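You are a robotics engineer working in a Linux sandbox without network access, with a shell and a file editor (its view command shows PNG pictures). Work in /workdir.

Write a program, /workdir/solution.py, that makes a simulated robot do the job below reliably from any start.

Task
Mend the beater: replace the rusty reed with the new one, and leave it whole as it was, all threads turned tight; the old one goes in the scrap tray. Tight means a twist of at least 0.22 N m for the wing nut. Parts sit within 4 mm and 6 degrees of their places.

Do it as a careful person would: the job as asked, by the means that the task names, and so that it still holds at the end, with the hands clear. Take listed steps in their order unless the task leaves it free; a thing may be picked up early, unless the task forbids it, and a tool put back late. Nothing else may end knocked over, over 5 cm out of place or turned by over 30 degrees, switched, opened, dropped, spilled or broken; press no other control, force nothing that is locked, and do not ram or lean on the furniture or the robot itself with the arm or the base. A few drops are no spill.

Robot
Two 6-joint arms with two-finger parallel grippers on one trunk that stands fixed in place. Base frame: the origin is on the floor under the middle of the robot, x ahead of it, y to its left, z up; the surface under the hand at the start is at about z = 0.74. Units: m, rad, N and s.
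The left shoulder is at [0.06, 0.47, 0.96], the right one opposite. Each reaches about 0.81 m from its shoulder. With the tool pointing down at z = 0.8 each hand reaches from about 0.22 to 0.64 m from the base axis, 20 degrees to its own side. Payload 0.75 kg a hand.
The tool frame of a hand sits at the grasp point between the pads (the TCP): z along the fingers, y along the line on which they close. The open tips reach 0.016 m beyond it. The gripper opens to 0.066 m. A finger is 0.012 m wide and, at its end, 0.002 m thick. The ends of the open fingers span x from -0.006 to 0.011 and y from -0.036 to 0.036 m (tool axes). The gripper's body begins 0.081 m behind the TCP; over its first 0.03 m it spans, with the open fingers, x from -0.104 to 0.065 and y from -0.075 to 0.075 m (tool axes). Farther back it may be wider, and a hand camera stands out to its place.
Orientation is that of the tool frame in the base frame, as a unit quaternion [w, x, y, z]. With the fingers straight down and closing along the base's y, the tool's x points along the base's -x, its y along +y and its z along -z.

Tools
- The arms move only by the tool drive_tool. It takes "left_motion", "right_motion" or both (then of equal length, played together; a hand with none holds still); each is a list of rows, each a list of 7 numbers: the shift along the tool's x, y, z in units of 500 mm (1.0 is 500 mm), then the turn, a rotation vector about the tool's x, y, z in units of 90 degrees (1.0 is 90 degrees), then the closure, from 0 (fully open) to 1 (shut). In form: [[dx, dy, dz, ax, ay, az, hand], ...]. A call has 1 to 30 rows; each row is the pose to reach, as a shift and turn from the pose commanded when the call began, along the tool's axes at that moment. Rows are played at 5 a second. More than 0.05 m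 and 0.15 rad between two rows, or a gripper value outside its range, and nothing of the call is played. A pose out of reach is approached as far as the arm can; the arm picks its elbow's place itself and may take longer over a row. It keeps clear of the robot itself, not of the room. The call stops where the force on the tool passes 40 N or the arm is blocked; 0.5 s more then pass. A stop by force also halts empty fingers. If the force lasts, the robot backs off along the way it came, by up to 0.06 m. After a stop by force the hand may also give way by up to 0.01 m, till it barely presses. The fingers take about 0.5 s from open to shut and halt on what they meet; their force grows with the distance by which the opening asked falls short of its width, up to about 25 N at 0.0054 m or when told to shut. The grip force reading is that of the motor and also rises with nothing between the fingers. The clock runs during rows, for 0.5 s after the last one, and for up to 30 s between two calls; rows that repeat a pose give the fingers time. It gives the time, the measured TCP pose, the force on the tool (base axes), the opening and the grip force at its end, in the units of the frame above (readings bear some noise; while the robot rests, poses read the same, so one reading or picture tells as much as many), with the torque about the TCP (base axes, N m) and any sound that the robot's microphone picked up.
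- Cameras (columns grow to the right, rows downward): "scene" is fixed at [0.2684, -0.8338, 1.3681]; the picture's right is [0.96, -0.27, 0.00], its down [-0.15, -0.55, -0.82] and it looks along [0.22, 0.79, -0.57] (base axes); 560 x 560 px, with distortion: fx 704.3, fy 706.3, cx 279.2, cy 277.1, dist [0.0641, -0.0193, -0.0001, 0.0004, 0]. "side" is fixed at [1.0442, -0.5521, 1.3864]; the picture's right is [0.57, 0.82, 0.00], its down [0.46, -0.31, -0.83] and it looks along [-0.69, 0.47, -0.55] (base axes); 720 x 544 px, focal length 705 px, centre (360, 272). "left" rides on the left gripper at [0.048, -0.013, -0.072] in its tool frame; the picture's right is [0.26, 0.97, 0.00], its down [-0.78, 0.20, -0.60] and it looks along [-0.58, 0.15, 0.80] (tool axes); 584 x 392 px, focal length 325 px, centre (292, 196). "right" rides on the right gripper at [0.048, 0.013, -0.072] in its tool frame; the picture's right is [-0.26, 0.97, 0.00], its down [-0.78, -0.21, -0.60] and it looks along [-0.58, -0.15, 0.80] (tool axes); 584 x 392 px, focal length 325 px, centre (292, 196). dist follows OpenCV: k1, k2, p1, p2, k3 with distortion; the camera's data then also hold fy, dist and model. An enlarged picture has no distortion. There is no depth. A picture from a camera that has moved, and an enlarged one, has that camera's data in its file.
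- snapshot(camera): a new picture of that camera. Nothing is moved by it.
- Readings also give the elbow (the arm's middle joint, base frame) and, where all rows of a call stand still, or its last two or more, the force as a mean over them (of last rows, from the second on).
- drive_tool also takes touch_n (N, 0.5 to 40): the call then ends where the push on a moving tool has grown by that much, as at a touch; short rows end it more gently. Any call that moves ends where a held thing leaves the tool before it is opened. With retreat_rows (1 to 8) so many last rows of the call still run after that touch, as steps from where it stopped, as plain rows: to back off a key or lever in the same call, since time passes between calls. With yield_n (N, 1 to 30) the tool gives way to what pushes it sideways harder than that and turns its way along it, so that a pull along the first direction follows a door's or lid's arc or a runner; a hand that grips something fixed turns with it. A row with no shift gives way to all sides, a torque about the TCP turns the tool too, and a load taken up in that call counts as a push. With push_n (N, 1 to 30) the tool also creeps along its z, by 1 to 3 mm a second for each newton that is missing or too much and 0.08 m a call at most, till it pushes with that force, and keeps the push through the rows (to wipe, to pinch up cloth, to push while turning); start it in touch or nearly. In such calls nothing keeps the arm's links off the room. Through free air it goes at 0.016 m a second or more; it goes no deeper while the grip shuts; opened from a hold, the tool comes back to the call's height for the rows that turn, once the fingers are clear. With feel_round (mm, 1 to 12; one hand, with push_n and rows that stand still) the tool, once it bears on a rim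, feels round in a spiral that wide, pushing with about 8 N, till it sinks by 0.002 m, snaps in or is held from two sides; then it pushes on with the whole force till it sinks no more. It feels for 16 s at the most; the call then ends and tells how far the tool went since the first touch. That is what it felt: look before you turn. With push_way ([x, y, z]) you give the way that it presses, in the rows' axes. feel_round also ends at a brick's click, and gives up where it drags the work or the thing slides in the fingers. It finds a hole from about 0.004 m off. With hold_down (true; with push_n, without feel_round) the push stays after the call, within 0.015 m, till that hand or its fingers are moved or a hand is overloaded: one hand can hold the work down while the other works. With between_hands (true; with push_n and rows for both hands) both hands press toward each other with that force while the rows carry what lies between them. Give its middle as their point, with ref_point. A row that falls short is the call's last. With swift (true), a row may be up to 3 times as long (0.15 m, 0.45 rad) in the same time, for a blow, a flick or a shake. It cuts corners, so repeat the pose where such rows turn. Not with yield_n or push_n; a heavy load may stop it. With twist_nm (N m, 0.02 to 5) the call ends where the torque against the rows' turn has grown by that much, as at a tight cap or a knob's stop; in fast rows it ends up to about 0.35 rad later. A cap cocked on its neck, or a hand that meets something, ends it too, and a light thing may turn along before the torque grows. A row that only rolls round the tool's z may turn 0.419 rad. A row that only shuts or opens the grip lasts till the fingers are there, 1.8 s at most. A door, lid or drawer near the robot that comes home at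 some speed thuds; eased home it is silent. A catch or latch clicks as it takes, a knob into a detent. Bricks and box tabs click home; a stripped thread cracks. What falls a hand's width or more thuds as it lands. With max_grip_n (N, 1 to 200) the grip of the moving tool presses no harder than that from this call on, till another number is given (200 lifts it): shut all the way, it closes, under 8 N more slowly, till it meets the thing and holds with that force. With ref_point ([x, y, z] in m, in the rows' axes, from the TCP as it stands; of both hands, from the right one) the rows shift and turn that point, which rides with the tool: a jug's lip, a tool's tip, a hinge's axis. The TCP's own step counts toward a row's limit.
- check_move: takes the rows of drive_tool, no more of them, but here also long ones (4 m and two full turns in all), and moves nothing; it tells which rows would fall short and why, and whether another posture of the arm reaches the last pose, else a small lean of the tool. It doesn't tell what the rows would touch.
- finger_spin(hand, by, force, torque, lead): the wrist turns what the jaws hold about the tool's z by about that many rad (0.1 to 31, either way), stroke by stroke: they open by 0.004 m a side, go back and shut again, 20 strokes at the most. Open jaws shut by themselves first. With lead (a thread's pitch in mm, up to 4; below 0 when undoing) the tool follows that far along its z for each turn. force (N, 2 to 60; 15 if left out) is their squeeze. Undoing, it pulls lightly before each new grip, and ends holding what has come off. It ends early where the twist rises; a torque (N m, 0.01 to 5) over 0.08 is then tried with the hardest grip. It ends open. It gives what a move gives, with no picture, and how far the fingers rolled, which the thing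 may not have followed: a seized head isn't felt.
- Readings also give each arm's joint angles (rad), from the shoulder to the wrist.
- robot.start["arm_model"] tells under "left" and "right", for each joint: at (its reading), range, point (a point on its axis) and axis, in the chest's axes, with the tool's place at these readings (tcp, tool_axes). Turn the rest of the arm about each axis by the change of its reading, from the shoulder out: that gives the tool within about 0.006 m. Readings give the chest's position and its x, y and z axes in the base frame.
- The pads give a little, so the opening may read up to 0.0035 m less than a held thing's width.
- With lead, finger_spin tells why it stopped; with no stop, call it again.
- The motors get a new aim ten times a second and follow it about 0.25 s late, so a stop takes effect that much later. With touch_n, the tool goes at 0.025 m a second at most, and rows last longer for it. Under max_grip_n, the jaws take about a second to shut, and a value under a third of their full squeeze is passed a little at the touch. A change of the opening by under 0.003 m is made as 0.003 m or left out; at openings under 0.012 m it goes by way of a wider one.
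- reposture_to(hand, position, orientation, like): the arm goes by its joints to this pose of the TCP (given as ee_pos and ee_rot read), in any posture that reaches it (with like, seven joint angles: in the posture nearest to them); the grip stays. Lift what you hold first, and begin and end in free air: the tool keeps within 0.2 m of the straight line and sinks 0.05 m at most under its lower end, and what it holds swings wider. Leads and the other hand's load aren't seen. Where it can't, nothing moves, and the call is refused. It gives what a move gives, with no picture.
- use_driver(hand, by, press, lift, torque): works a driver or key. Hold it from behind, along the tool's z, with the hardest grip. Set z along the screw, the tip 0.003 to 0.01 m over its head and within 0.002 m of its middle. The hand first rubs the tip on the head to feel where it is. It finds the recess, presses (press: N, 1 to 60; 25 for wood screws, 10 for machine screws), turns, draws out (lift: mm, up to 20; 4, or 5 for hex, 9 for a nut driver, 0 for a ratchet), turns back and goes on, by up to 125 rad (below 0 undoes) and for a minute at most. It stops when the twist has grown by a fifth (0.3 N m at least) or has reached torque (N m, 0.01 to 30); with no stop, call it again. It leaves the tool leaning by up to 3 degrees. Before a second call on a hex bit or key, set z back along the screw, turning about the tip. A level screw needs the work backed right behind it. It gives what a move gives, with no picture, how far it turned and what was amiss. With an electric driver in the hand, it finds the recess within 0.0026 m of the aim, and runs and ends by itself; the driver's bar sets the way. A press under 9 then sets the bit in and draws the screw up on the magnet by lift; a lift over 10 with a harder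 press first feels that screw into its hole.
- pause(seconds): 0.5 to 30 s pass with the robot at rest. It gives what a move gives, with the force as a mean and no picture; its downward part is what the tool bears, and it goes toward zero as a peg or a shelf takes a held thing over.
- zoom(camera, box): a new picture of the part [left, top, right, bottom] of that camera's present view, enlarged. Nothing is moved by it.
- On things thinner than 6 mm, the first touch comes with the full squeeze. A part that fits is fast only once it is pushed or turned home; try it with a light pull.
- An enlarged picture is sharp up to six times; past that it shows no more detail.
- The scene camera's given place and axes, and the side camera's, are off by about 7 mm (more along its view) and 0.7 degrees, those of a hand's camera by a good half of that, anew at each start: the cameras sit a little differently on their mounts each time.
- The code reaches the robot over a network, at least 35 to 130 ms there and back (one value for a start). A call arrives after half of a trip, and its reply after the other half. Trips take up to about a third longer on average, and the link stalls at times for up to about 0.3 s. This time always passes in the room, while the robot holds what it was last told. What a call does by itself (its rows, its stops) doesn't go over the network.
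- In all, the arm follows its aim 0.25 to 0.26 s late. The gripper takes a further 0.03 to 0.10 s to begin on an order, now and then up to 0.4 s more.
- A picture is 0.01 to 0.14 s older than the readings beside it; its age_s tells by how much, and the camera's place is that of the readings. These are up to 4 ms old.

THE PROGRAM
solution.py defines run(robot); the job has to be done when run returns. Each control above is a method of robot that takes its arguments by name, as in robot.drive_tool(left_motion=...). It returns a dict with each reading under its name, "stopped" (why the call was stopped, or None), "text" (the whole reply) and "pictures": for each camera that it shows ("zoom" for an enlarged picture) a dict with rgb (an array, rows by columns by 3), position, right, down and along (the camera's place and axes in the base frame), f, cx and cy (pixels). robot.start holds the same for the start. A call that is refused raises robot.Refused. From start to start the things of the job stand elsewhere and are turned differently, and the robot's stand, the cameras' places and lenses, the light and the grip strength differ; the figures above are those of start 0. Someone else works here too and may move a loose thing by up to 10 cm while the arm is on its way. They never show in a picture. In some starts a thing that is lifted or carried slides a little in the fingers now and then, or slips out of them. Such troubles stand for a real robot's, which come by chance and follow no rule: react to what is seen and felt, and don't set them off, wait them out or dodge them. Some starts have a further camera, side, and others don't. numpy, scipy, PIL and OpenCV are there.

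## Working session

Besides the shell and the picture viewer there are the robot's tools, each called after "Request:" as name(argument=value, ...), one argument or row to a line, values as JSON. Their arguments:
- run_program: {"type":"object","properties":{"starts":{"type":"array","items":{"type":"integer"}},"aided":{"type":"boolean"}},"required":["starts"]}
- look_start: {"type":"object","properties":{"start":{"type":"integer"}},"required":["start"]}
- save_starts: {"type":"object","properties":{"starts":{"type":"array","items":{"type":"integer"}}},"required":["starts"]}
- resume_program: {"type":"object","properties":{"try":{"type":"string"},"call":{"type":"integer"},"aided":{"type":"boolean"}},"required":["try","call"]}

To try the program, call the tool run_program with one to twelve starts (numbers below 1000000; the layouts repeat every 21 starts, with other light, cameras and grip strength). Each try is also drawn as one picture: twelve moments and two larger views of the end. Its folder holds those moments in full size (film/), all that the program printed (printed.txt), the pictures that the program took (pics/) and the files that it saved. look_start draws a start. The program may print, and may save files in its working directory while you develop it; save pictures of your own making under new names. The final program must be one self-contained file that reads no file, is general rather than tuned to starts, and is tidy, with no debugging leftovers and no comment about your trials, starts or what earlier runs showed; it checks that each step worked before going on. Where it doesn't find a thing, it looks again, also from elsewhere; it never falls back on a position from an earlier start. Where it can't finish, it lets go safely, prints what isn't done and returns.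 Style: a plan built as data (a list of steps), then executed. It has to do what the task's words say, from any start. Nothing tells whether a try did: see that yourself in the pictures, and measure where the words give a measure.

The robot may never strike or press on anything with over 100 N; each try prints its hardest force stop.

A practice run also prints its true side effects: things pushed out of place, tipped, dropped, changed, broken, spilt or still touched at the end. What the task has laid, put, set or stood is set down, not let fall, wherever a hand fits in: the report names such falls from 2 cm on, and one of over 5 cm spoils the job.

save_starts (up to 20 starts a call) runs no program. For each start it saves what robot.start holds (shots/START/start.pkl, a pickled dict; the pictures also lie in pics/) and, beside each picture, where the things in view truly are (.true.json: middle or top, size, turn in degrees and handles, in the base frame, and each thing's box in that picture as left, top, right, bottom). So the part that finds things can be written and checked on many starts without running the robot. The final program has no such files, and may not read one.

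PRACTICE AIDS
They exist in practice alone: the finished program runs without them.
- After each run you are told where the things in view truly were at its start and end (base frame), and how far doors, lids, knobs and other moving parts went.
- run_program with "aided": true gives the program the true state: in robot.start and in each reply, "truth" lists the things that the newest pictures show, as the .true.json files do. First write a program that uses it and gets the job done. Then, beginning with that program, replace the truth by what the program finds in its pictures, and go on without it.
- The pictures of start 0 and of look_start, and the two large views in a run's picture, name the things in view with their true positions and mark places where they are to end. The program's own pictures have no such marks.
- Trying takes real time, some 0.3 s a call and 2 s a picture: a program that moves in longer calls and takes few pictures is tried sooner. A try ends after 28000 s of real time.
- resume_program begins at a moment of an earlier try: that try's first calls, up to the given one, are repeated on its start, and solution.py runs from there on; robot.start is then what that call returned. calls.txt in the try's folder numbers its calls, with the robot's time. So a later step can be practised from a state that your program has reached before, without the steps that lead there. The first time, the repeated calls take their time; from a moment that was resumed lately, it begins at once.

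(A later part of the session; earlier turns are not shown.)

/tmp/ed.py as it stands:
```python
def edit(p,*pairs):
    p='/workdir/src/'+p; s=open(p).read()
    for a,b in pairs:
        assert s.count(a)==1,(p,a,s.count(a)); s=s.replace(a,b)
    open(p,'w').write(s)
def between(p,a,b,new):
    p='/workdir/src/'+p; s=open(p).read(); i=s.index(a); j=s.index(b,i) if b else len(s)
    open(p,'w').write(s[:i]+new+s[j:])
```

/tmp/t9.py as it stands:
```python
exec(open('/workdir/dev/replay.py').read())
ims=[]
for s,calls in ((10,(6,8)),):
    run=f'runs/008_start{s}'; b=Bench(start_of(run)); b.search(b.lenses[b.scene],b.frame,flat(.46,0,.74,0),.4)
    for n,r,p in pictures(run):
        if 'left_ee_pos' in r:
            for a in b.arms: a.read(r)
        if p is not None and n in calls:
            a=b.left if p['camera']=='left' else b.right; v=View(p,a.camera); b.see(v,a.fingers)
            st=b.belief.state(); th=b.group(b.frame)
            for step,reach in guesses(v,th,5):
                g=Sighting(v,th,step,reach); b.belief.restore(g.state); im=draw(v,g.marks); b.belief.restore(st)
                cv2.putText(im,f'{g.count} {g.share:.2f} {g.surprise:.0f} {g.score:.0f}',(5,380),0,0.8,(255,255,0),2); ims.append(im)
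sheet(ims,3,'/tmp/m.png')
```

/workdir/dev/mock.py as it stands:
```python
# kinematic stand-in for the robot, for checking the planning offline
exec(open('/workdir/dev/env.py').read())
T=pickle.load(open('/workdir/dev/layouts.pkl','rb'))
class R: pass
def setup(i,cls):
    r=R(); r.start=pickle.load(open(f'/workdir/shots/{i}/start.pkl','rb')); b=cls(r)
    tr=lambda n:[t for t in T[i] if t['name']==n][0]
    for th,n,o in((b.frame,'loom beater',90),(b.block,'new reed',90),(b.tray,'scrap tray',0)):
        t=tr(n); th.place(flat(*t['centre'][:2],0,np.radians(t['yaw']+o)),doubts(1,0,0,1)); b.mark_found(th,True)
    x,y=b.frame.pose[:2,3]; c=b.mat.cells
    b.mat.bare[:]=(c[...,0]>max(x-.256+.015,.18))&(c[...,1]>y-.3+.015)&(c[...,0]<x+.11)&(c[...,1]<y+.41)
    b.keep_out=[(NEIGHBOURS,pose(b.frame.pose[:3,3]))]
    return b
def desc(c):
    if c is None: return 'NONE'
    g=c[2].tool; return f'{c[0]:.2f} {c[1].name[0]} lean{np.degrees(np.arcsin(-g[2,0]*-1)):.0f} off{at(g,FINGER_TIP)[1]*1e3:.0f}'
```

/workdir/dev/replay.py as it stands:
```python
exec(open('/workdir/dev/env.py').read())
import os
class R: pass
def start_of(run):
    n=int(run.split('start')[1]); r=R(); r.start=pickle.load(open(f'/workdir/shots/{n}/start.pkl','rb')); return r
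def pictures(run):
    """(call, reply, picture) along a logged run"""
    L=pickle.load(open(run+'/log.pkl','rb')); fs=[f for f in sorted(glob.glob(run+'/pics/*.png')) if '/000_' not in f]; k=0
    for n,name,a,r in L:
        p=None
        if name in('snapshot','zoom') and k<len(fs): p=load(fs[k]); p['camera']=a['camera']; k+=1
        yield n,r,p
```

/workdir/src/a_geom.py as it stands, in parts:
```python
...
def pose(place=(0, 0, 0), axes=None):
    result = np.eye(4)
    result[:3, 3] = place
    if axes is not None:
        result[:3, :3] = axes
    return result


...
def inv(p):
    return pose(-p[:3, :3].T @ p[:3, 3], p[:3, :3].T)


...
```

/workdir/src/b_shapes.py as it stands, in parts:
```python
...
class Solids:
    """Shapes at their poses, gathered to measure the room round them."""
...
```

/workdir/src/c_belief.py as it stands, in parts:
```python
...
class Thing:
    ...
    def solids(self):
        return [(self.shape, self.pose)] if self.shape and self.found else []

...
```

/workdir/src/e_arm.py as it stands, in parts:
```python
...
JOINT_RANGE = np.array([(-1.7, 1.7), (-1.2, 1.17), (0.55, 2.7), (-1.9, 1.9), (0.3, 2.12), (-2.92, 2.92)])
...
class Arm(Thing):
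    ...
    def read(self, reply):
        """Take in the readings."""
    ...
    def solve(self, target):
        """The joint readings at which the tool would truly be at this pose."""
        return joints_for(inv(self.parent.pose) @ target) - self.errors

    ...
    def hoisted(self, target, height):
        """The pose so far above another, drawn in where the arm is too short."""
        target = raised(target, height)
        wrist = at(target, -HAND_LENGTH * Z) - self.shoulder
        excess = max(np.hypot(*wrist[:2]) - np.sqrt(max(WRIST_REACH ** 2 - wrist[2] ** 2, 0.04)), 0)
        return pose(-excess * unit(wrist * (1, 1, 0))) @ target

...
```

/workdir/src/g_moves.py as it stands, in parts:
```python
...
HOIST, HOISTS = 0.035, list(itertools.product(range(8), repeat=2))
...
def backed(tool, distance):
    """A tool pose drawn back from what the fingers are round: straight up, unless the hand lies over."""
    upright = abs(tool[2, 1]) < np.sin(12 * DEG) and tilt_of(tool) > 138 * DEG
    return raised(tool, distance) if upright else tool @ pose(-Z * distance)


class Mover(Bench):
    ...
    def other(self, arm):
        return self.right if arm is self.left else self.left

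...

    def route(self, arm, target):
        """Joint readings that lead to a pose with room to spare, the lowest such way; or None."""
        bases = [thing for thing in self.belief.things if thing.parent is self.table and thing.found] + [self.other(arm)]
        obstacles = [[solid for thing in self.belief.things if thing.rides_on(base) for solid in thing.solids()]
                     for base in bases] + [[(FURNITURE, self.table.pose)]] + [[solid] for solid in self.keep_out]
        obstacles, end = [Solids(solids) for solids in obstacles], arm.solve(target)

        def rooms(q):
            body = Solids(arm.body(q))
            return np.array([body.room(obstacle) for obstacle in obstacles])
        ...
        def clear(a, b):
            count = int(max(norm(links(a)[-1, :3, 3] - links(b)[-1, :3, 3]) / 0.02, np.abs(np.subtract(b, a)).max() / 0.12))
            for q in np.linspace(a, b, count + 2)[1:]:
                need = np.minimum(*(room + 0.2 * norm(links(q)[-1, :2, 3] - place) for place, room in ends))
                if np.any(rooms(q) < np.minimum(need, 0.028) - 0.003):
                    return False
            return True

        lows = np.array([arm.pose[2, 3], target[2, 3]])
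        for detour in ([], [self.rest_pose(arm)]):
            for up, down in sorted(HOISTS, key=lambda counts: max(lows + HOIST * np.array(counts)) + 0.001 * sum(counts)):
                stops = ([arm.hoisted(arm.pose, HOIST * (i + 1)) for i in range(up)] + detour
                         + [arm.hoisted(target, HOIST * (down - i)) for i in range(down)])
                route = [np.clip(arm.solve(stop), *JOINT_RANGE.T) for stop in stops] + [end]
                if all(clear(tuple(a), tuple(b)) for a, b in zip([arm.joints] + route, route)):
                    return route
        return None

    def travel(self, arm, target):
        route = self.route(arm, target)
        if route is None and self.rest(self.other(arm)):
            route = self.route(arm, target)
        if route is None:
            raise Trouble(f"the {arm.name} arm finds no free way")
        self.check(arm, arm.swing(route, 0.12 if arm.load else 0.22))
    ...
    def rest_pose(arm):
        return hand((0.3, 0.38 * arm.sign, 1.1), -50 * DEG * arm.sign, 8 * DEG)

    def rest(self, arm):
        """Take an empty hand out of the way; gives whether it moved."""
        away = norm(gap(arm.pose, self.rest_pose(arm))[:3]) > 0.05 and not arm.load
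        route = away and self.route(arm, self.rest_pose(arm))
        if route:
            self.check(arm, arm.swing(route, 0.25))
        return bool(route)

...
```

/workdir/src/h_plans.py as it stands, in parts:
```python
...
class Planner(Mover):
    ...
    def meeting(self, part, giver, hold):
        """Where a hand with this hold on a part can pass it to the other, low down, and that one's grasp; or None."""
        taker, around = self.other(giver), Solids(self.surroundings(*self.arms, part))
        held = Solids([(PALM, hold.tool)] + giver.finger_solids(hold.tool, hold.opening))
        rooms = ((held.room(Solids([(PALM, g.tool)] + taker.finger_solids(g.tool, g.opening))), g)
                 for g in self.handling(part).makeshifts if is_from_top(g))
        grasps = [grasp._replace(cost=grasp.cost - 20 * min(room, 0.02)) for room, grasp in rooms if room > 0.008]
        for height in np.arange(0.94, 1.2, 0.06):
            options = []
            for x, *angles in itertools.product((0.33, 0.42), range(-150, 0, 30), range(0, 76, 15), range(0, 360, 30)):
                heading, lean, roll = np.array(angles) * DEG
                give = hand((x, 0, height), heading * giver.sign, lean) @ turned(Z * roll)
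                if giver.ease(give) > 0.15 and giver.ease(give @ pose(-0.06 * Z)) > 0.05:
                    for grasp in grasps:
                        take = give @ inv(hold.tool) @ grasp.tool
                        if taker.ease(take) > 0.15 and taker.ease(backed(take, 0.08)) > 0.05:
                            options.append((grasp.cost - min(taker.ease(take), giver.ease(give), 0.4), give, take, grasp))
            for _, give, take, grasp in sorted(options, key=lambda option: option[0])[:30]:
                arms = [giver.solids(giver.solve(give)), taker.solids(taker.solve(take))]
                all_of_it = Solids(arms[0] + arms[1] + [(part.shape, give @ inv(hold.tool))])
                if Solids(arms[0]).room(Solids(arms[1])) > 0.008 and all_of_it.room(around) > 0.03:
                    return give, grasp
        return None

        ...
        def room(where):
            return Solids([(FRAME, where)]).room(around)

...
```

```bash
cd /workdir; sed -n 331,600p src/i_job.py; cat src/z_run.py; cat dev/go.py dev/harness.py
```

```text
            self.shut_on(arm, nut)
            self.raise_load(arm, way, self.frame)
        if nut.parent in self.arms:
            self.lay_aside(nut)

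    # ---- the cap and the reeds

    def remove_cap(self):
        if self.cap.parent is not self.table or not self.seat_for(self.cap):
            self.lay(*self.take(self.cap, self.spot))
        self.old_reed.loosen(doubts(0.7, 0, 0.7, 0.2))

    def scrap_reed(self):
        reed = self.old_reed
        for _ in range(2):
            choice = self.scrap_place()
            if choice is None:
                raise Trouble("no arm can take the rusty reed to the tray")
            _, arm, grasp, place, path = choice
            if reed.parent is not arm:
                self.lift_out(arm, reed, grasp)
        self.travel(arm, raised(place, 0.04) @ inv(reed.value))
        was = self.tray.pose
        self.confirm(arm.camera, self.tray)
        onto = self.tray.pose @ inv(was)
        self.check(arm, arm.line(raised(onto @ place, 0.008) @ inv(reed.value), speed=0.04))
        self.check(arm, arm.line(onto @ place @ inv(reed.value), speed=0.015, free=False))
        path = [onto @ stop @ inv(reed.value) for stop in path]
        arm.drive([arm.aim] * 6, np.linspace(0.018, FULL_OPENING, 6))
        arm.load = None
        reed.hang_on(self.tray)
        reed.found = False
        self.check(arm, arm.line(*path, speed=0.03, free=False))
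        self.withdraw(arm)

    # ---- fitting

    def post_watcher(self, arm, seat, points):
        """The cameras that watch the load go to its seat: one from the side and, with the last word, its own hand's."""
        other, room = self.other(arm), arm.body(arm.solve(self.frame.pose @ seat @ inv(arm.load.value)))
        heading = yaw_of(self.frame.pose) - (35, 15, 50)[self.troubles % 3] * DEG * other.sign
        posted = self.go_to_look(other, points, heading, 60 * DEG, 0.24, room, 30)
        other.loosen(np.r_[np.zeros(6), 3 * SLACK, np.zeros(6)])
        return [other.camera if posted else self.scene, arm.camera]

    def window(self, camera, arm, thing, points):
        """What a watching camera is to enlarge."""
        if camera is arm.camera:
            return None
        return np.r_[points, corners([thing, self.frame] if thing is self.new_reed else [thing])]

    def watch(self, arm, cameras, points):
        """See how the load lies to the frame; either may have been nudged."""
        thing = arm.load
        self.frame.loosen(doubts(0.5, yaw=0.2))
        thing.loosen(doubts(0.2, 0.3, 0.3, 0.3), FINGER_TIP)
        frame_shown = load_shown = False
        for camera in cameras:
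            view = self.view(camera, self.window(camera, arm, thing, points))
            shown = self.see_again(view, self.frame, NUDGED, need=0.78)
            frame_shown |= shown
            load_shown |= (shown or camera is arm.camera) and self.see_load(arm, view)
        if not frame_shown:
            self.astray.append(self.frame)
        if not (frame_shown and load_shown):
            raise Trouble(f"the {(thing if frame_shown else self.frame).name} does not show")
        if self.is_askew(thing):
            raise Trouble(f"the {thing.name} sits askew in the fingers")

    def misfit(self, thing, goal, keys):
        """By how much a thing's key points miss their places at a goal on the frame."""
        return at(inv(self.frame.pose) @ thing.pose, keys) - at(goal, keys)

    def round_keys(self, place, keys):
        """Points a little above and below the key points of a part at a place on the frame."""
        return at(self.frame.pose @ place, np.concatenate([keys + Z * 0.025, keys - Z * 0.04]))

    def align(self, arm, goal, keys, cameras, across, free):
        """Look and correct until the load's key points are within so many mm of a goal on the frame."""
        thing, points = arm.load, self.round_keys(goal, keys)
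        for attempt in range(4):
            self.watch(arm, cameras, points)
            miss = self.misfit(thing, goal, keys) / MM
            if np.hypot(*miss.T[:2]).max() < across * (1.4 + 0.15 * attempt) and np.abs(miss[:, 2]).max() < 2:
                if attempt or not free:
                    break
            target, held = self.frame.pose @ goal @ inv(thing.value), at(thing.value, keys)
            if free:
                self.check(arm, arm.approach(target, held, 1.3 * across, 1.6))
            elif np.abs(miss).max() < 8:
                self.check(arm, arm.settle(target, held, across, 2.0, 1.5, 4))
            else:
                raise Trouble(f"the {thing.name} has caught on the frame")

    def enter(self, arm, seat, keys, cameras, entry, across, free):
        """Bring the load through an opening that begins so high above its seat and leaves so many mm to spare."""
        thing = arm.load

        def tool(goal):
            return self.frame.pose @ goal @ inv(thing.value)

        for attempt in range(7):
            mouth = pose(turn(Z * 2.4 * attempt) @ X * 0.35 * MM * np.sqrt(max(attempt - 1, 0))) @ raised(seat, entry)
            self.check(arm, arm.line(tool(raised(mouth, 0.005)), speed=0.025))
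            self.align(arm, raised(mouth, 0.003), keys, cameras, across, free)
            if free:
                self.check(arm, arm.approach(tool(mouth), at(thing.value, keys), across, 1.1, 6))
            depth = self.misfit(thing, mouth, keys)[:, 2].mean() + min(entry + 0.001, 0.007)
            self.check(arm, arm.line(raised(arm.pose, -depth), speed=0.012, free=False))
            self.watch(arm, cameras, self.round_keys(mouth, keys))
            if self.misfit(thing, mouth, keys)[:, 2].max() < -0.003:
                return
        raise Trouble(f"the {thing.name} does not go in")

    def fit(self, arm, seat, keys, entries):
        """Put the load into its seat through each of its entries, let go, and see that it sits there."""
        thing = arm.load
        self.travel(arm, self.ways_out(thing, self.frame.pose @ seat)[-1] @ inv(thing.value))
        for number, (entry, across) in enumerate(entries):
            points = self.round_keys(raised(seat, entry), keys)
            cameras = self.post_watcher(arm, seat, points)
            if number == 0:
                thing.loosen(0.4 * SLID, FINGER_TIP)
                self.watch(arm, cameras, points)
                way = self.ways_out(thing, self.frame.pose @ seat)[1:]
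                self.check(arm, arm.line(*[place @ inv(thing.value) for place in reversed(way)], speed=0.04))
            self.enter(arm, seat, keys, cameras, entry, across, number == 0)
        self.check(arm, arm.line(self.frame.pose @ raised(seat, -0.001) @ inv(thing.value), speed=0.02, free=False))
        self.let_go(arm, self.frame)
        self.withdraw(arm)
        thing.loosen(doubts(0.5, 3, 1.5, 0.3))
        for camera in cameras:
            self.confirm(camera, thing, self.window(camera, arm, thing, self.round_keys(seat, keys)))
        if not self.is_seated(thing):
            raise Trouble(f"the {thing.name} does not sit in its place")

    def is_seated(self, part):
        """Whether a part is in its place on the frame; a nut, anywhere on its thread."""
        if part.parent is not self.frame:
            return False
        if part.shape is NUT:
            step = gap(self.seat(part), part.value)
            return norm(step[:2]) < 0.003 and step[2] < 0.003
        ends = at(part.value, (0.114 * Y, -0.114 * Y)) - self.seat(part)[:3, 3]
        return np.all(np.abs(ends[:, 0]) < 0.008) and np.all(np.abs(ends[:, 2]) < 0.003)

    def fit_reed(self):
        if not self.is_seated(self.new_reed):
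            keys = np.array([0.114 * Y, -0.114 * Y])
            self.fit(*self.take(self.new_reed, self.seat_for), keys, [(0.081, 0.9), (0.0125, 1.6)])

    def fit_cap(self):
        if not self.is_seated(self.cap):
            self.fit(*self.take(self.cap, self.seat_for), np.array([STUD_SPAN * Y, -STUD_SPAN * Y]), [(0.036, 0.8)])

    def screw_on(self, side):
        nut = self.nuts[side]
        if not self.is_seated(nut):
            self.cap.loosen(doubts(0.8, 0.2, 0.1, 0.2))
            self.fit(*self.take(nut, self.seat_for), np.zeros((1, 3)), [(STUD_TOP - THREAD_TOP, 0.5)])
            nut.pin(flat(*self.seat(nut)[:3, 3], yaw_of(nut.value)), doubts(0.1, 0.1, 0.2, INF))
        arm = self.reach_to_turn(nut, 1)
        for count in range(1, 20):
            near = nut.value[2, 3] < NUT_SEAT + 1.2 * PITCH
            stopped = self.half_turn(arm, nut, 1, 0.125 if near else 0.4, twist_nm=SNUG if near else 1.5 * SNUG)
            if (stopped or arm.twist > SNUG) and self.tighten(arm, nut):
                break
            self.wind_back(arm, 1)
            if count % 3 == 1 or stopped:
                self.recentre(arm, nut)
        else:
            raise Trouble(f"the {nut.name} does not get tight")
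        self.stroke(arm, nut, -0.04, wait=0)
        arm.grip(NUT_OPENING, 3)
        self.withdraw(arm)
        nut.loosen(doubts(0, 2, 0, 8))
        self.confirm(arm.camera, nut)
        if nut.value[2, 3] > NUT_SEAT + 0.0025:
            raise Trouble(f"the {nut.name} is not down on the cap")

    def tighten(self, arm, nut):
        """Turn the nut on in small steps, reading the twist after each; gives whether it got tight."""
        twists = [0.0]
        while min(twists[-2:]) < ENOUGH or twists[-1] < TIGHT:
            if arm.joints[5] > 2.8 or (len(twists) > 4 and max(twists) < SNUG):
                return False
            if self.stroke(arm, nut, 0.06, 0.03, wait=0) or arm.width < WING_SPAN - 0.006:
                if max(twists) < ENOUGH:
                    raise Trouble(f"the fingers slipped off the {nut.name}")
                break
            twists.append(arm.twist)
        return True

    # ---- trouble

    def back_off(self, arm):
        """Take a hand up and away from whatever it was at; a load that it has lost is to be looked for."""
        thing = arm.load
        if thing is self.frame:
            self.let_go(arm, self.table)
            self.astray.append(thing)
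        elif thing and arm.width < arm.held_width - 0.004:
            arm.load = None
            thing.hang_on(self.table)
            self.mark_found(thing, False)
            self.astray.append(thing)
        if not arm.load:
            if arm.opening < arm.width + 0.001:
                arm.grip(min(max(arm.width + 0.025, 0.04), 0.056), 3)
            if arm.pose[2, 3] < TABLE_HEIGHT + 0.2:
                self.withdraw(arm)
            return
        seat = self.frame.pose @ self.seat(thing)
        low = seat if norm(gap(thing.pose, seat)[:2]) < 0.02 else flat(*thing.pose[:2, 3], TABLE_HEIGHT + 0.01, 0)
        rise = self.ways_out(thing, low)[1][2, 3] - thing.pose[2, 3]
        if rise > 0:
            self.check(arm, arm.line(raised(arm.pose, rise), speed=0.03))

    def seek(self, thing):
        """Find what has gone astray: in the seat that it came from or was going to, or else on the table."""
        near, value = flat(*thing.pose[:2, 3], TABLE_HEIGHT, yaw_of(thing.pose)), inv(self.frame.pose) @ thing.pose
        seats = [self.origins.get(thing, (thing.parent, thing.value))]
        if thing in self.origins and seats[0][0] is not self.frame:       # it has slipped on its way to the frame
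            seats += [(self.frame, self.seat(thing))] * (norm(gap(value, self.seat(thing))[:2]) < 0.06)
        for parent, value in seats:
            if parent is not self.table:
                thing.place(value, doubts(), parent)
                if self.examine(thing):
                    return
        if thing is self.cap:
            self.find(thing, near, 0.25, self.examine)
        else:
            self.find(thing, near)

    def recover(self):
        """Get the hands clear, and find what is not where it was."""
        self.troubles += 1
        for arm in self.arms:
            self.back_off(arm)
        while self.astray:
            thing = self.astray[0]
            if thing.parent not in self.arms:
                self.seek(thing)
            self.astray = [other for other in self.astray if other is not thing]

    def put_down(self, arm):
        """Leave the work: what the hand holds is laid aside or, where that cannot be, lowered till it bears."""
        with contextlib.suppress(Trouble):
            self.back_off(arm)
            if arm.load:
                self.lay_aside(arm.load)
        if arm.load:
            arm.line(raised(arm.pose, self.table.pose[2, 3] - corners([arm.load])[:, 2].min()), free=False, touch_n=12)
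            self.let_go(arm, self.table)
            self.withdraw(arm)
        self.rest(arm)


PLAN = [("find the beater", Job.survey),
        ("find the new reed", lambda job: job.locate(job.block, -0.22)),
        ("find the scrap tray", lambda job: job.locate(job.tray, 0.27)),
        ("bring the beater within reach", Job.fetch_beater),
        ("take off the right nut", lambda job: job.unscrew("right")),
        ("take off the left nut", lambda job: job.unscrew("left")),
        ("take off the cap", Job.remove_cap),
        ("lay the rusty reed in the tray", Job.scrap_reed),
        ("set the new reed in the frame", Job.fit_reed),
        ("put the cap back", Job.fit_cap),
        ("screw the right nut on tight", lambda job: job.screw_on("right")),
        ("screw the left nut on tight", lambda job: job.screw_on("left")),
        ("put the beater back in its place", Job.return_beater),
        ("take the hands clear", Job.clear_hands)]
TRIES = 5


def carry_out(robot, job, words, step):
    """Try a step until it has worked; gives whether it did."""
    for attempt in range(TRIES):
        try:
            if attempt:
                job.recover()
            step(job)
            return True
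        except (Trouble, robot.Refused) as trouble:
            print(f"Trying to {words}: {trouble}.")
    return False


def run(robot):
    job = Job(robot)
    for number, (words, step) in enumerate(PLAN):
        if not carry_out(robot, job, words, step):
            for arm in job.arms:
                with contextlib.suppress(Trouble, robot.Refused):
                    job.put_down(arm)
            print("Not done: " + "; ".join(words for words, _ in PLAN[number:]) + ".")
            return
    print("The beater is mended.")
def note(*a): open('trace.txt','a').write(' '.join(map(str,a))+'\n')
def _wrap(cls,name,after):
    f=getattr(cls,name)
    def g(s,*a,**k):
        r=f(s,*a,**k); note(s.link.robot.n,name,after(s,r,*a,**k)); return r
    setattr(cls,name,g)
_wrap(Job,'align',lambda s,r,arm,goal,keys,*a:s.misfit(arm.load,goal,keys).ravel()/MM)
_wrap(Job,'stroke',lambda s,r,arm,nut,*a,**k:f'z{nut.value[2,3]/MM:.2f} j{arm.joints[5]:.2f} T{arm.twist:.2f} w{arm.width} {"STOP" if r else ""}')
_wrap(Job,'shut_on',lambda s,r,arm,thing:f'{arm.name} {thing.name} w{arm.width}')
_wrap(Job,'see_load',lambda s,r,arm,view:f'{r} w{arm.width} {mm(arm.load.value)}')
_rec=Job.recover
def _recover(s):
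    open(f'stateR_{s.link.robot.n}.pkl','wb').write(dumps(s)); _rec(s)
Job.recover=_recover
_init=Trouble.__init__
def _tinit(s,*a):
    _init(s,*a); note(_R[0].n,'TROUBLE',a,'>'.join(f.name for f in traceback.extract_stack()[-6:-1]))
Trouble.__init__=_tinit
_R=[None]
def run(robot):
    R=_R[0]=Rec(robot,N0); first=0
    if STATE:
        job=restored(R); first=job.step
    else: job=Job(R)
    try:
        if STATE and getattr(job,'busy',False): job.recover()
        for i,(words,step) in enumerate(PLAN):
            if i<first or i>=LAST: continue
            job.step=i; job.busy=False; open(f'state{i}_{R.n}.pkl','wb').write(dumps(job)); job.busy=True
            note(f'[{i}] {words} call {R.n} t {job.link.reply["clock"]:.0f}')
            if not carry_out(R,job,words,step): print('FAILED',i); break
        else: print('DONE')
        job.step=i+1; job.busy=False; open(f'stateE_{R.n}.pkl','wb').write(dumps(job)); note('end',R.n,job.link.reply['clock'])
    except Exception: print(brief()); note(traceback.format_exc()); open(f'stateX_{R.n}.pkl','wb').write(dumps(job))
    finally: R.save()


# ---- development only
import pickle, io, time, base64, zlib, traceback, os
np.set_printoptions(precision=2, suppress=True, linewidth=200)
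class _P(pickle.Pickler):
    def persistent_id(s, o):
        if isinstance(o, type) and globals().get(o.__name__) is o and o.__module__ == Part.__module__: return o.__name__
        if isinstance(o, Rec): return '@robot'
        if isinstance(o, list):
            for n in ('FRAME','CAP','NUT','BLOCK','TRAY','PALM','FURNITURE','NEIGHBOURS'):
                if o is globals()[n]: return n
        if isinstance(o, np.ndarray) and o.ndim == 3 and o.size > 100000: return '@image'
def dumps(o):
    f = io.BytesIO(); _P(f).dump(o); return zlib.compress(f.getvalue())
def loads(b, robot=None):
    class U(pickle.Unpickler):
        def persistent_load(s, i): return robot if i == '@robot' else None if i == '@image' else globals()[i]
    return U(io.BytesIO(zlib.decompress(b))).load()
class Rec:
    def __init__(s, robot, n=0): s.robot, s.start, s.Refused, s.log, s.n, s.truth = robot, robot.start, robot.Refused, [], n, robot.start.get('truth', [])
    def __getattr__(s, name):
        def f(**k):
            t0 = time.time(); r = getattr(s.robot, name)(**k); s.n += 1; r['real'] = time.time() - t0
            s.truth = r.get('truth', s.truth)
            s.log.append((s.n, name, k, {a: b for a, b in r.items() if a != 'pictures'}))
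            if s.n % 20 == 0: s.save()
            if r.get('stopped') or r.get('heard'): open('trace.txt', 'a').write(f"{s.n} STOP {name} {(r['stopped'] or '')[:90]} {r.get('heard') or ''}\n")
            return r
        return f
    def save(s): pickle.dump(s.log, open('log.pkl', 'wb'))
    def true(s, name): return [(np.array(t['centre']) * 1e3, t['yaw'], t['tilt']) for t in s.truth if t['name'] == name]
def mm(p): return np.r_[p[:3, 3] * 1e3, np.degrees(turn_of(p))]
def err(a, b): return gap(a, b) * [1e3, 1e3, 1e3, 57.3, 57.3, 57.3]
_see, _view, _k = Bench.see, Bench.view, [0]
def _dev_view(s, camera, points=None):
    v = _view(s, camera, points); v.n = s.link.robot.n
    cv2.imwrite(f'v{v.n:04d}.png', v.rgb[:, :, ::-1].astype(np.uint8)); pickle.dump((camera.name, v.focal, v.centre), open(f'v{v.n:04d}.pkl', 'wb')); return v
_sight = sight
_last = [None]
def sight(view, things):
    _last[0] = _sight(view, things); return _last[0]
def _dev_see(s, view, things, *a, **k):
    _k[0] += 1; tag = f'see{getattr(view, "n", 0):04d}_{_k[0]:03d}'; t0 = time.process_time()
    open(tag + '.pkl', 'wb').write(dumps((s, view.camera, things)))
    rel = inv(view.camera.pose) @ things[0].pose; before = things[0].pose; sp = things[0].spread_from(view.camera)
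    _last[0] = None; ok = _see(s, view, things, *a, **k); g = _last[0]
    if g is None: open('sees.txt', 'a').write(f'{tag} {view.camera.name[:5]} {things[0].name} too few\n'); return ok
    st = s.belief.state(); s.belief.restore(g.state)
    d = err(view.camera.pose @ rel, things[0].pose)
    cv2.imwrite(tag + '.jpg', draw(view, g.marks)[:, :, ::-1], [1, 92]); s.belief.restore(st)
    open('sees.txt', 'a').write(f'{tag} {view.camera.name[:5]} {"+".join(t.name for t in things)} ok={ok} n={g.count} share={g.share:.2f} surprise={g.surprise:.1f} moved={d} prior={sp * [1e3, 1e3, 1e3, 57.3, 57.3, 57.3]} {time.process_time() - t0:.1f}s\n')
    return ok
Bench.see, Bench.view = _dev_see, _dev_view
def restored(R):
    b = loads(base64.b64decode(STATE), R); b.link.reply = R.start
    for a in b.arms: a.read(R.start)
    return b
def show(b,arm,tag,target=None,names=('wing nut','loom beater')):
    r=b.link.reply; R=b.link.robot
    print(tag,R.n,'t',r['clock'],'' if target is None else err(target,arm.pose),'w',arm.width,'F',r[arm.name+'_force'],'Tz',r[arm.name+'_torque'][2],*[f'{p.astype(int).tolist()}{y:.0f}/{t}' for n in names for p,y,t in R.true(n)])
def brief():
    import sys
    t, e, tb = sys.exc_info(); return ' > '.join(f'{f.name}:{f.lineno}' for f in traceback.extract_tb(tb)[1:]) + f' {t.__name__}: {e}'
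def tr(R,*names):
    return ' '.join(f'{n.split()[-1]}{p.round().astype(int).tolist()}{y:.0f}/{t}' for n in names for p,y,t in R.true(n))
```

```bash
cd /workdir; cat dev/t5.py; echo ------; cat dev/t8.py; echo -----; cat dev/t9.py; ls runs
```

```text
# whole plan on an ideal kinematic robot, vision replaced
exec(open('/workdir/dev/mock.py').read())
class Fake(Job):
    def view(s,c,points=None): s.pics+=1; return s.lenses[c]
    def see(s,*a,**k): return True
    def see_again(s,*a,**k): return True
    def search(s,v,t,*a,**k): s.mark_found(t,True); return True
    def seat_for(s,*a,**k):
        c=Job.seat_for(s,*a,**k)
        if not k and len(a)==1: s.costs.append(c and round(c[0],1))
        return c
    costs=[]
_ch=Planner.choose
def fake(i):
    b=setup(i,Fake); b.pics=0; b.rows=0; b.calls=0; b.mat.add=lambda v:None
    def call(tool,**k): return {'stopped':None}
    b.link.call=call
    for a in b.arms:
        def drive(aims,openings=None,a=a,**o):
            op=np.broadcast_to(a.opening if openings is None else openings,len(aims)); b.rows+=len(aims); b.calls+=1
            a.aim=aims[-1]; a.opening=float(op[-1]); a.joints=a.aim+DROOP-DRAG*a.way; a.cached=None
            a.width=0.007 if a.opening<.01 else .033 if abs(a.opening-.022)<1e-4 else .039 if abs(a.opening-.031)<1e-4 or abs(a.opening-.028)<1e-4 else a.opening
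            near=min(b.nuts.values(),key=lambda n:norm(n.pose[:3,3]-a.pose[:3,3])); a.twist=.4*(near.value[2,3]<NUT_SEAT and a.width==.039)
            for s,t in zip((-1,1),a.fingers): t.value=pose(Y*s*a.width/2)
        a.drive=drive
    return b
for i in [int(a) for a in sys.argv[1:]] or range(21):
    b=fake(i); b.costs=[]; out=[]; wp=sp=None; t0=time.time()
    try:
        for w,step in PLAN:
            step(b); out.append(round(b.rows*.2+b.calls*.6))
            if w.startswith('bring'): wp=mm(b.frame.pose)[[0,1,5]].round()
            if w=='take off the cap': sp=desc(b.scrap_place())
    except Trouble as e: out+=[w,str(e)]
    print(i,out[-2:],[str(c) for c in b.costs[::2]],'pics',b.pics,wp,sp,f'{time.time()-t0:.0f}s',flush=True)
------
# cap recovery on the kinematic stand-in
src=open('/workdir/dev/t5.py').read().split('for i in [int')[0].replace("0.007 if a.opening<.01 else","0.007 if a.opening<.01 else .0235 if abs(a.opening-.012)<1e-4 else")
exec(src)
log=[]
def wrap(name):
    f=getattr(Job,name)
    def g(s,*a,**k):
        log.append(name[:4]+(':'+desc((0,a[0],a[2]))[5:].replace(' ','') if name=='lift_out' else '')); return f(s,*a,**k)
    setattr(Fake,name,g)
for n in('rake','hand_over','lift_out','lay'): wrap(n)
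def find(s,thing,near,*a):
  if thing is not s.cap: return Job.find(s,thing,near,*a)
  thing.value=pose(np.r_[near[:2,3]-thing.pose[:2,3],0])@thing.value; thing.value=flat(*at(thing.value,.012*Z)[:2],0,yaw_of(thing.value))@tumbled(ROLL0)
Fake.find=find
i=int(sys.argv[1]); b=fake(i)
for w,step in PLAN[:6]: step(b)
import copy
for a in b.arms: del a.drive
del b.link.call, b.mat.add
robot=b.link.robot; b.link.robot=None; S=dumps(b); print('frame',mm(b.frame.pose),'spot',mm(b.spot(b.cap)[3]))
for dx,dz,roll,yaw in [(-.1,0,180,5),(-.1,0,90,-5),(-.1,0,-90,0),(-.064,0,0,0),(-.064,0,180,0),(-.036,.016,0,0),(-.056,.003,-35,0),(-.056,.003,145,0),(-.13,0,180,25),(.09,0,180,0),(.064,0,0,0),(-.15,0,90,0)]:
    c=fake(i); d=loads(S); ROLL0=round(roll/90)*90
    for t,u in zip(c.belief.things,d.belief.things):
        t.value,t.found=u.value,u.found; t.parent=u.parent and c.belief.things[d.belief.things.index(u.parent)]
    for a,u in zip(c.arms,d.arms): a.joints,a.aim,a.cached=u.joints,u.aim,None
    c.mat.bare=d.mat.bare; c.home=d.home
    c.cap.place(inv(c.table.pose)@c.frame.pose@flat(dx,0,dz,yaw*DEG)@tumbled(roll),doubts(1),c.table); log.clear(); t0=time.time()
    try:
        c.remove_cap(); log.append('|'); c.fit_cap(); r='ok'
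    except Trouble as e: r=str(e)+' '+'>'.join(f.name for f in traceback.extract_tb(e.__traceback__)[1:])
    print(dx,dz,roll,yaw,*log,r,f'{time.time()-t0:.0f}s',flush=True)
-----
s=open('/workdir/dev/t8.py').read()
s=s.replace("for dx,dz,roll,yaw in [","""
_route=Mover.route
def route(self,arm,target):
    r=_route(self,arm,target)
    if r is None:
        names=[t for t in self.belief.things if t.parent is self.table and t.found]+[self.other(arm)]
        obs=[Solids([so for th in self.belief.things if th.rides_on(ba) for so in th.solids()]) for ba in names]+[Solids([(FURNITURE,self.table.pose)])]+[Solids([k]) for k in self.keep_out]
        end=arm.solve(target); print(arm.name,'from',arm.joints,'to',end,mm(target),[t.name for t in names], 'other',mm(self.other(arm).pose))
        for k in np.linspace(0,1,6):
            q=arm.joints+(end-arm.joints)*k; body=Solids(arm.body(q)); print('  ',k,np.array([body.room(o) for o in obs])*1e3)
        for k in range(1,8,2):
            q=arm.solve(arm.hoisted(target,k*HOIST)); body=Solids(arm.body(np.clip(q,*JOINT_RANGE.T))); print('  h',k,q,np.array([body.room(o) for o in obs])*1e3)
    return r
Mover.route=route
for dx,dz,roll,yaw in eval(sys.argv[2]) or [""")
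exec(s)
003_start0
004_start18
005_start18
005_start6
006_start18
007_start18
008_start1
008_start10
008_start19
008_start6
009_start1
009_start10
009_start19
009_start6
010_start1
010_start19
010_start6
011_start6
012_start6
013_start6
014_start6
015_start19
015_start6
016_start6
017_start6
018_start6
019_start6
020_start0
020_start14
020_start18
020_start2
020_start3
020_start4
020_start7
020_start9
021_start1
021_start14
021_start19
021_start2
021_start4
021_start6
021_start7
021_start9
022_start100
022_start101
022_start102
022_start104
022_start105
022_start108
022_start110
022_start113
022_start115
022_start116
022_start117
022_start118
023_start101
023_start104
023_start105
023_start110
023_start113
023_start116
023_start117
023_start118
025_start105
026_start117
```

```bash
cd /workdir; export OMP_NUM_THREADS=1 OPENBLAS_NUM_THREADS=1; (time python dev/t8.py 3) > /tmp/t8_3.txt 2>&1 & (time python dev/t5.py 0 5 17) > /tmp/t5.txt 2>&1; wait; cat /tmp/t8_3.txt /tmp/t5.txt
```

```text
frame [363.    41.33 740.     0.    -0.    -0.03] spot [470.    81.33 740.     0.     0.    14.97]
-0.1 0 180 5 lift:llean0off-17 hand the right arm finds no free way remove_cap>take>g>hand_over>reach_for>travel 9s
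-0.1 0 90 -5 lift:llean-0off-17 hand the right arm finds no free way remove_cap>take>g>hand_over>reach_for>travel 4s
-0.1 0 -90 0 lift:llean0off-17 hand the right arm finds no free way remove_cap>take>g>hand_over>reach_for>travel 4s
-0.064 0 0 0 rake lift:llean18off0 lay | lift:llean-18off0 ok 6s
-0.064 0 180 0 rake lift:llean12off17 hand the right arm finds no free way remove_cap>take>g>hand_over>reach_for>travel 15s
-0.036 0.016 0 0 rake lift:llean18off0 lay | lift:llean-18off0 ok 6s
-0.056 0.003 -35 0 | lift:llean-0off0 the left arm finds no free way fit_cap>fit>travel 0s
-0.056 0.003 145 0 lift:llean0off-17 hand the right arm finds no free way remove_cap>take>g>hand_over>reach_for>travel 10s
-0.13 0 180 25 lift:rlean30off-30 hand lay | lift:llean-18off0 ok 20s
0.09 0 180 0 lift:llean18off17 hand lay the right arm finds no free way remove_cap>g>lay>travel 13s
0.064 0 0 0 rake lift:llean-18off0 lay | lift:llean-18off0 ok 6s
-0.15 0 90 0 lift:llean-0off-17 hand the right arm cannot go straight there remove_cap>take>g>hand_over>reach_for>line 5s

real	2m4.104s
user	2m2.793s
sys	0m0.590s
0 [723, 725] ['0.0', '0.0', '0.0', '2.0'] pics 130 [353. -91. -10.] 0.35 l lean-24 off0 21s
5 [740, 743] ['0.0', '0.0', '0.1', '0.0'] pics 131 [363.  11.  -0.] 0.01 l lean-6 off0 25s
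17 [726, 729] ['0.0', '0.0', '0.0', '0.0'] pics 131 [393. -41.   0.] 0.20 l lean-18 off0 52s

real	1m38.344s
user	1m36.828s
sys	0m0.562s
```

```bash
cd /workdir; export OMP_NUM_THREADS=1 OPENBLAS_NUM_THREADS=1; python dev/t9.py 3 '[(-0.056,0.003,-35,0),(0.09,0,180,0)]' 2>&1 | cut -c1-220 & python dev/t9.py 3 '[(-0.1,0,180,5)]' > /tmp/o2 2>&1; wait; cut -c1-220 /tmp/o2
```

```text
frame [363.    41.33 740.     0.    -0.    -0.03] spot [470.    81.33 740.     0.     0.    14.97]
left from [-1.28  0.61  1.66  0.81  0.87 -0.25] to [-0.96  0.66  1.05  0.    1.43  0.61] [363.    37.73 919.9  127.31 127.25   0.  ] ['beater', 'left nut', 'right nut', 'reed block', 'scrap tray', 'right'] other [ 300.  
   0.0 [17.81 32.1  34.59 28.64 39.51 40.   16.44 40.  ]
   0.2 [-6.32 40.   40.   32.75 40.   40.   38.7  40.  ]
   0.4 [-8.03 40.   40.   35.46 40.   40.   40.   40.  ]
   0.6000000000000001 [-11.44  40.    40.    40.    40.    40.    40.    40.  ]
   0.8 [-4.56 40.   40.   40.   40.   40.   40.   40.  ]
   1.0 [14. 40. 40. 40. 40. 40. 40. 40.]
  h 1 [-0.96  0.65  0.96  0.    1.54  0.61] [40. 40. 40. 40. 40. 40. 40. 40.]
  h 3 [-0.96  0.68  0.66  0.    1.8   0.61] [40. 40. 40. 40. 40. 40. 40. 40.]
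  h 5 [-0.96  0.55  0.66  0.    1.94  0.61] [40. 40. 40. 40. 40. 40. 40. 40.]
  h 7 [-0.96  0.39  0.66  0.    2.09  0.61] [40. 40. 40. 40. 40. 40. 40. 40.]
-0.056 0.003 -35 0 | lift:llean-0off0 the left arm finds no free way fit_cap>fit>travel 0s
right from [0.57 0.74 1.4  1.62 1.46 2.  ] to [ 0.76  1.13  0.61  0.19  1.31 -1.12] [ 480.52  -23.37  790.35 -136.54  104.77   14.35] ['beater', 'left nut', 'right nut', 'reed block', 'scrap tray', 'left'] other [ 300.  
   0.0 [35.25 40.   40.   40.   40.   40.   40.   40.  ]
   0.2 [-11.68  40.    40.    33.63  40.    40.    40.    40.  ]
   0.4 [ 3.   40.   40.   40.   40.   40.   16.28 40.  ]
   0.6000000000000001 [-11.39  40.    40.    40.    40.    40.    21.53  40.  ]
   0.8 [ 0.13 40.   40.   -1.93 40.   40.   39.4  40.  ]
   1.0 [20.27 40.   40.   13.82 40.   40.   30.   30.  ]
  h 1 [ 0.76  1.04  0.65  0.19  1.34 -1.11] [37.37 40.   40.   11.07 40.   40.   40.   40.  ]
  h 3 [ 0.76  0.92  0.65  0.18  1.46 -1.09] [40. 40. 40. 35. 40. 40. 40. 40.]
  h 5 [ 0.76  0.8   0.65  0.18  1.58 -1.06] [40. 40. 40. 40. 40. 40. 40. 40.]
  h 7 [ 0.76  0.67  0.65  0.18  1.71 -1.04] [40. 40. 40. 40. 40. 40. 40. 40.]
0.09 0 180 0 lift:llean18off17 hand lay the right arm finds no free way remove_cap>g>lay>travel 12s
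frame [363.    41.33 740.     0.    -0.    -0.03] spot [470.    81.33 740.     0.     0.    14.97]
right from [ 0.3  -0.41  1.85  0.07  1.58 -0.57] to [0.46 0.84 1.1  1.5  1.9  0.75] [ 404.44  -90.71 1019.27  -14.95  -90.17  -55.67] ['beater', 'left nut', 'right nut', 'reed block', 'scrap tray', 'left'] other [ 330.  
   0.0 [40. 40. 40. 40. 40. 40. 40. 40.]
   0.2 [40. 40. 40. 40. 40. 40. 40. 40.]
   0.4 [40. 40. 40. 40. 40. 40. 40. 40.]
   0.6000000000000001 [40.   40.   40.   40.   40.   19.95 40.   40.  ]
   0.8 [40.   40.   40.   40.   40.   24.06 40.   40.  ]
   1.0 [40. 40. 40. 40. 40. 40. 40. 40.]
  h 1 [0.46 0.79 1.07 1.53 1.91 0.83] [40.  40.  40.  40.  40.  25.7 40.  40. ]
  h 3 [0.46 0.73 0.95 1.59 1.91 1.03] [40.   40.   40.   40.   40.    2.05 40.   40.  ]
  h 5 [0.46 0.73 0.7  1.67 1.89 1.28] [40.   40.   40.   40.   40.   38.01 40.   40.  ]
  h 7 [0.46 0.63 0.65 1.72 1.87 1.44] [40. 40. 40. 40. 40. 40. 40. 40.]
-0.1 0 180 5 lift:llean0off-17 hand the right arm finds no free way remove_cap>take>g>hand_over>reach_for>travel 10s
```

```bash
cd /workdir; export OMP_NUM_THREADS=1 OPENBLAS_NUM_THREADS=1; python - <<'EOF'
exec(open('/tmp/ed.py').read())
edit('g_moves.py',
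('''    def route(self, arm, target):
        """Joint readings that lead to a pose with room to spare, the lowest such way; or None."""''',
'''    def route(self, arm, target, margin=0.028):
        """Joint readings that lead to a pose with so much room to spare, the lowest such way; or None."""'''),
('np.minimum(need, 0.028) - 0.003','np.minimum(need, margin) - 0.003'),
('''        lows = np.array([arm.pose[2, 3], target[2, 3]])
        for detour in ([], [self.rest_pose(arm)]):
            for up, down in sorted(HOISTS, key=lambda counts: max(lows + HOIST * np.array(counts)) + 0.001 * sum(counts)):
                stops = ([arm.hoisted(arm.pose, HOIST * (i + 1)) for i in range(up)] + detour
                         + [arm.hoisted(target, HOIST * (down - i)) for i in range(down)])
                route = [np.clip(arm.solve(stop), *JOINT_RANGE.T) for stop in stops] + [end]
                if all(clear(tuple(a), tuple(b)) for a, b in zip([arm.joints] + route, route)):
                    return route
        return None

    def travel(self, arm, target):
        route = self.route(arm, target)
        if route is None and self.rest(self.other(arm)):
            route = self.route(arm, target)
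        if route is None:
''','''        ups, downs = ([np.clip(arm.solve(arm.hoisted(place, HOIST * i)), *JOINT_RANGE.T) for i in range(1, 8)]
                      for place in (arm.pose, target))
        lows, aside = np.array([arm.pose[2, 3], target[2, 3]]), arm.solve(self.rest_pose(arm))
        for detour in ([], [aside], [np.r_[aside[:3], q[3:]] for q in (arm.joints, end)]):
            for up, down in sorted(HOISTS, key=lambda both: max(lows + HOIST * np.array(both)) + 0.001 * sum(both)):
                route = ups[:up] + detour + downs[:down][::-1] + [end]
                if all(clear(tuple(a), tuple(b)) for a, b in zip([arm.joints] + route, route)):
                    return route
        return None

    def travel(self, arm, target):
        route = self.route(arm, target)
        if route is None and self.rest(self.other(arm)):
            route = self.route(arm, target)
        route = route or self.route(arm, target, 0.014)
        if route is None:
'''))
edit('h_plans.py',
('''                arms = [giver.solids(giver.solve(give)), taker.solids(taker.solve(take))]
                all_of_it = Solids(arms[0] + arms[1] + [(part.shape, give @ inv(hold.tool))])
                if Solids(arms[0]).room(Solids(arms[1])) > 0.008 and all_of_it.room(around) > 0.03:
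                    return give, grasp
''','''                giving = giver.solids(giver.solve(give)) + [(part.shape, give @ inv(hold.tool))]
                taking = [solid for back in (0, 0.04, 0.08) for solid in taker.solids(taker.solve(backed(take, back)))]
                if Solids(giving).room(Solids(taking)) > 0.008 and Solids(giving + taking).room(around) > 0.03:
                    return give, grasp
'''))
EOF
python dev/t8.py 3 > /tmp/t8_3.txt 2>&1 & python dev/t8.py 5 > /tmp/t8_5.txt 2>&1; wait; cat /tmp/t8_3.txt /tmp/t8_5.txt
```

```text
frame [363.    41.33 740.     0.    -0.    -0.03] spot [470.    81.33 740.     0.     0.    14.97]
-0.1 0 180 5 lift:llean0off-17 hand lay | lift:llean-18off0 ok 13s
-0.1 0 90 -5 lift:llean-0off-17 hand the right arm finds no free way remove_cap>take>g>hand_over>reach_for>travel 4s
-0.1 0 -90 0 lift:llean0off-17 hand the right arm finds no free way remove_cap>take>g>hand_over>reach_for>travel 4s
-0.064 0 0 0 rake lift:llean18off0 lay | lift:llean-18off0 ok 6s
-0.064 0 180 0 rake lift:llean12off17 hand the right arm finds no free way remove_cap>take>g>hand_over>reach_for>travel 18s
-0.036 0.016 0 0 rake lift:llean18off0 lay | lift:llean-18off0 ok 7s
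-0.056 0.003 -35 0 | lift:llean-0off0 ok 0s
-0.056 0.003 145 0 lift:llean0off-17 hand lay | lift:llean-18off0 ok 14s
-0.13 0 180 25 lift:rlean30off-30 hand lay | lift:llean-18off0 ok 21s
0.09 0 180 0 lift:llean18off17 hand lay the right arm finds no free way remove_cap>g>lay>travel 14s
0.064 0 0 0 rake lift:llean-18off0 lay | lift:llean-18off0 ok 5s
-0.15 0 90 0 lift:llean-0off-17 hand the right arm cannot go straight there remove_cap>take>g>hand_over>reach_for>line 5s
frame [362.78  11.51 740.     0.    -0.    -0.03] spot [260.    11.51 740.     0.     0.    -0.03]
-0.1 0 180 5 lift:llean0off17 hand lay | lift:llean-0off0 ok 13s
-0.1 0 90 -5 lift:llean-0off17 hand the right arm finds no free way remove_cap>take>g>hand_over>reach_for>travel 3s
-0.1 0 -90 0 lift:llean0off17 hand the right arm finds no free way remove_cap>take>g>hand_over>reach_for>travel 3s
-0.064 0 0 0 rake lift:llean-0off0 lay | lift:llean-0off0 ok 7s
-0.064 0 180 0 rake lift:llean0off17 hand lay | lift:llean-0off0 ok 15s
-0.036 0.016 0 0 rake lift:llean-0off0 lay | lift:llean-0off0 ok 7s
-0.056 0.003 -35 0 | lift:llean-0off0 ok 0s
-0.056 0.003 145 0 lift:llean0off17 hand lay | lift:llean-0off0 ok 13s
-0.13 0 180 25 lift:rlean36off-17 hand lay | lift:llean-6off0 ok 18s
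0.09 0 180 0 lift:llean18off17 hand lay | lift:llean-0off0 ok 12s
0.064 0 0 0 rake no hand can get at the cap remove_cap>take>g>rake 2s
-0.15 0 90 0 lift:llean-0off-17 hand the right arm finds no free way remove_cap>take>g>hand_over>reach_for>travel 4s
```

```bash
cd /workdir; export OMP_NUM_THREADS=1 OPENBLAS_NUM_THREADS=1; sed -i 's/def route(self,arm,target):/def route(self,arm,target,*a):/; s/r=_route(self,arm,target)/r=_route(self,arm,target,*a)/; s/    if r is None:/    if r is None and a:/' dev/t9.py; python dev/t9.py 3 '[(-0.1,0,90,-5),(0.09,0,180,0)]' 2>&1 | cut -c1-250 & python dev/t9.py 3 '[(-0.064,0,180,0)]' > /tmp/o2 2>&1; wait; cut -c1-250 /tmp/o2
```

```text
frame [363.    41.33 740.     0.    -0.    -0.03] spot [470.    81.33 740.     0.     0.    14.97]
right from [ 0.3  -0.41  1.85  0.07  1.58 -0.57] to [ 1.18  0.82  0.65 -0.67  2.17 -0.58] [ 328.64  -84.69 1008.22  105.27 -110.65   60.44] ['beater', 'left nut', 'right nut', 'reed block', 'scrap tray', 'left'] other [ 420.     -0.    940.     61.82
   0.0 [40. 40. 40. 40. 40. 40. 40. 40.]
   0.2 [40. 40. 40. 40. 40. 40. 40. 40.]
   0.4 [40. 40. 40. 40. 40. 40. 40. 40.]
   0.6000000000000001 [40. 40. 40. 40. 40. 40. 40. 40.]
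   0.8 [40.   40.   40.   40.   40.    1.21 40.   40.  ]
   1.0 [40.   40.   40.   40.   40.    2.81 40.   40.  ]
  h 1 [ 1.18  0.76  0.65 -0.7   2.22 -0.63] [40.   40.   40.   40.   40.    9.73 40.   40.  ]
  h 3 [ 1.18  0.63  0.65 -0.77  2.32 -0.75] [40. 40. 40. 40. 40. 40. 40. 40.]
  h 5 [ 1.18  0.49  0.65 -0.88  2.41 -0.9 ] [40. 40. 40. 40. 40. 40. 40. 40.]
  h 7 [ 1.18  0.32  0.65 -1.05  2.51 -1.11] [40. 40. 40. 40. 40. 40. 40. 40.]
-0.1 0 90 -5 lift:llean-0off-17 hand the right arm finds no free way remove_cap>take>g>hand_over>reach_for>travel 4s
right from [0.57 0.74 1.4  1.62 1.46 2.  ] to [ 0.76  1.13  0.61  0.19  1.31 -1.12] [ 480.52  -23.37  790.35 -136.54  104.77   14.35] ['beater', 'left nut', 'right nut', 'reed block', 'scrap tray', 'left'] other [ 300.    380.   1100.     72.98  156.
   0.0 [35.25 40.   40.   40.   40.   40.   40.   40.  ]
   0.2 [-11.68  40.    40.    33.63  40.    40.    40.    40.  ]
   0.4 [ 3.   40.   40.   40.   40.   40.   16.28 40.  ]
   0.6000000000000001 [-11.39  40.    40.    40.    40.    40.    21.53  40.  ]
   0.8 [ 0.13 40.   40.   -1.93 40.   40.   39.4  40.  ]
   1.0 [20.27 40.   40.   13.82 40.   40.   30.   30.  ]
  h 1 [ 0.76  1.04  0.65  0.19  1.34 -1.11] [37.37 40.   40.   11.07 40.   40.   40.   40.  ]
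  h 3 [ 0.76  0.92  0.65  0.18  1.46 -1.09] [40. 40. 40. 35. 40. 40. 40. 40.]
  h 5 [ 0.76  0.8   0.65  0.18  1.58 -1.06] [40. 40. 40. 40. 40. 40. 40. 40.]
  h 7 [ 0.76  0.67  0.65  0.18  1.71 -1.04] [40. 40. 40. 40. 40. 40. 40. 40.]
0.09 0 180 0 lift:llean18off17 hand lay the right arm finds no free way remove_cap>g>lay>travel 15s
frame [363.    41.33 740.     0.    -0.    -0.03] spot [470.    81.33 740.     0.     0.    14.97]
right from [ 0.3  -0.41  1.85  0.07  1.58 -0.57] to [0.49 1.06 0.89 1.66 2.03 0.8 ] [413.19 -81.68 993.66  -8.79 -79.18 -55.36] ['beater', 'left nut', 'right nut', 'reed block', 'scrap tray', 'left'] other [ 329.99    0.03 1000.44   59.97  103.9    -
   0.0 [40. 40. 40. 40. 40. 40. 40. 40.]
   0.2 [40. 40. 40. 40. 40. 40. 40. 40.]
   0.4 [40. 40. 40. 40. 40. 40. 40. 40.]
   0.6000000000000001 [40. 40. 40. 40. 40. -2. 40. 40.]
   0.8 [40.   40.   40.   40.   40.   10.62 40.   40.  ]
   1.0 [40.  40.  40.  39.9 40.  40.  40.  40. ]
  h 1 [0.49 1.   0.89 1.69 2.02 0.87] [40.   40.   40.   40.   40.   25.55 40.   40.  ]
  h 3 [0.49 0.91 0.82 1.77 1.99 1.04] [40.  40.  40.  40.  40.  -5.1 40.  40. ]
  h 5 [0.49 0.87 0.65 1.85 1.95 1.26] [40.   40.   40.   40.   40.   22.59 40.   40.  ]
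  h 7 [0.49 0.75 0.65 1.9  1.91 1.38] [40. 40. 40. 40. 40. 40. 40. 40.]
-0.064 0 180 0 rake lift:llean12off17 hand the right arm finds no free way remove_cap>take>g>hand_over>reach_for>travel 19s
```

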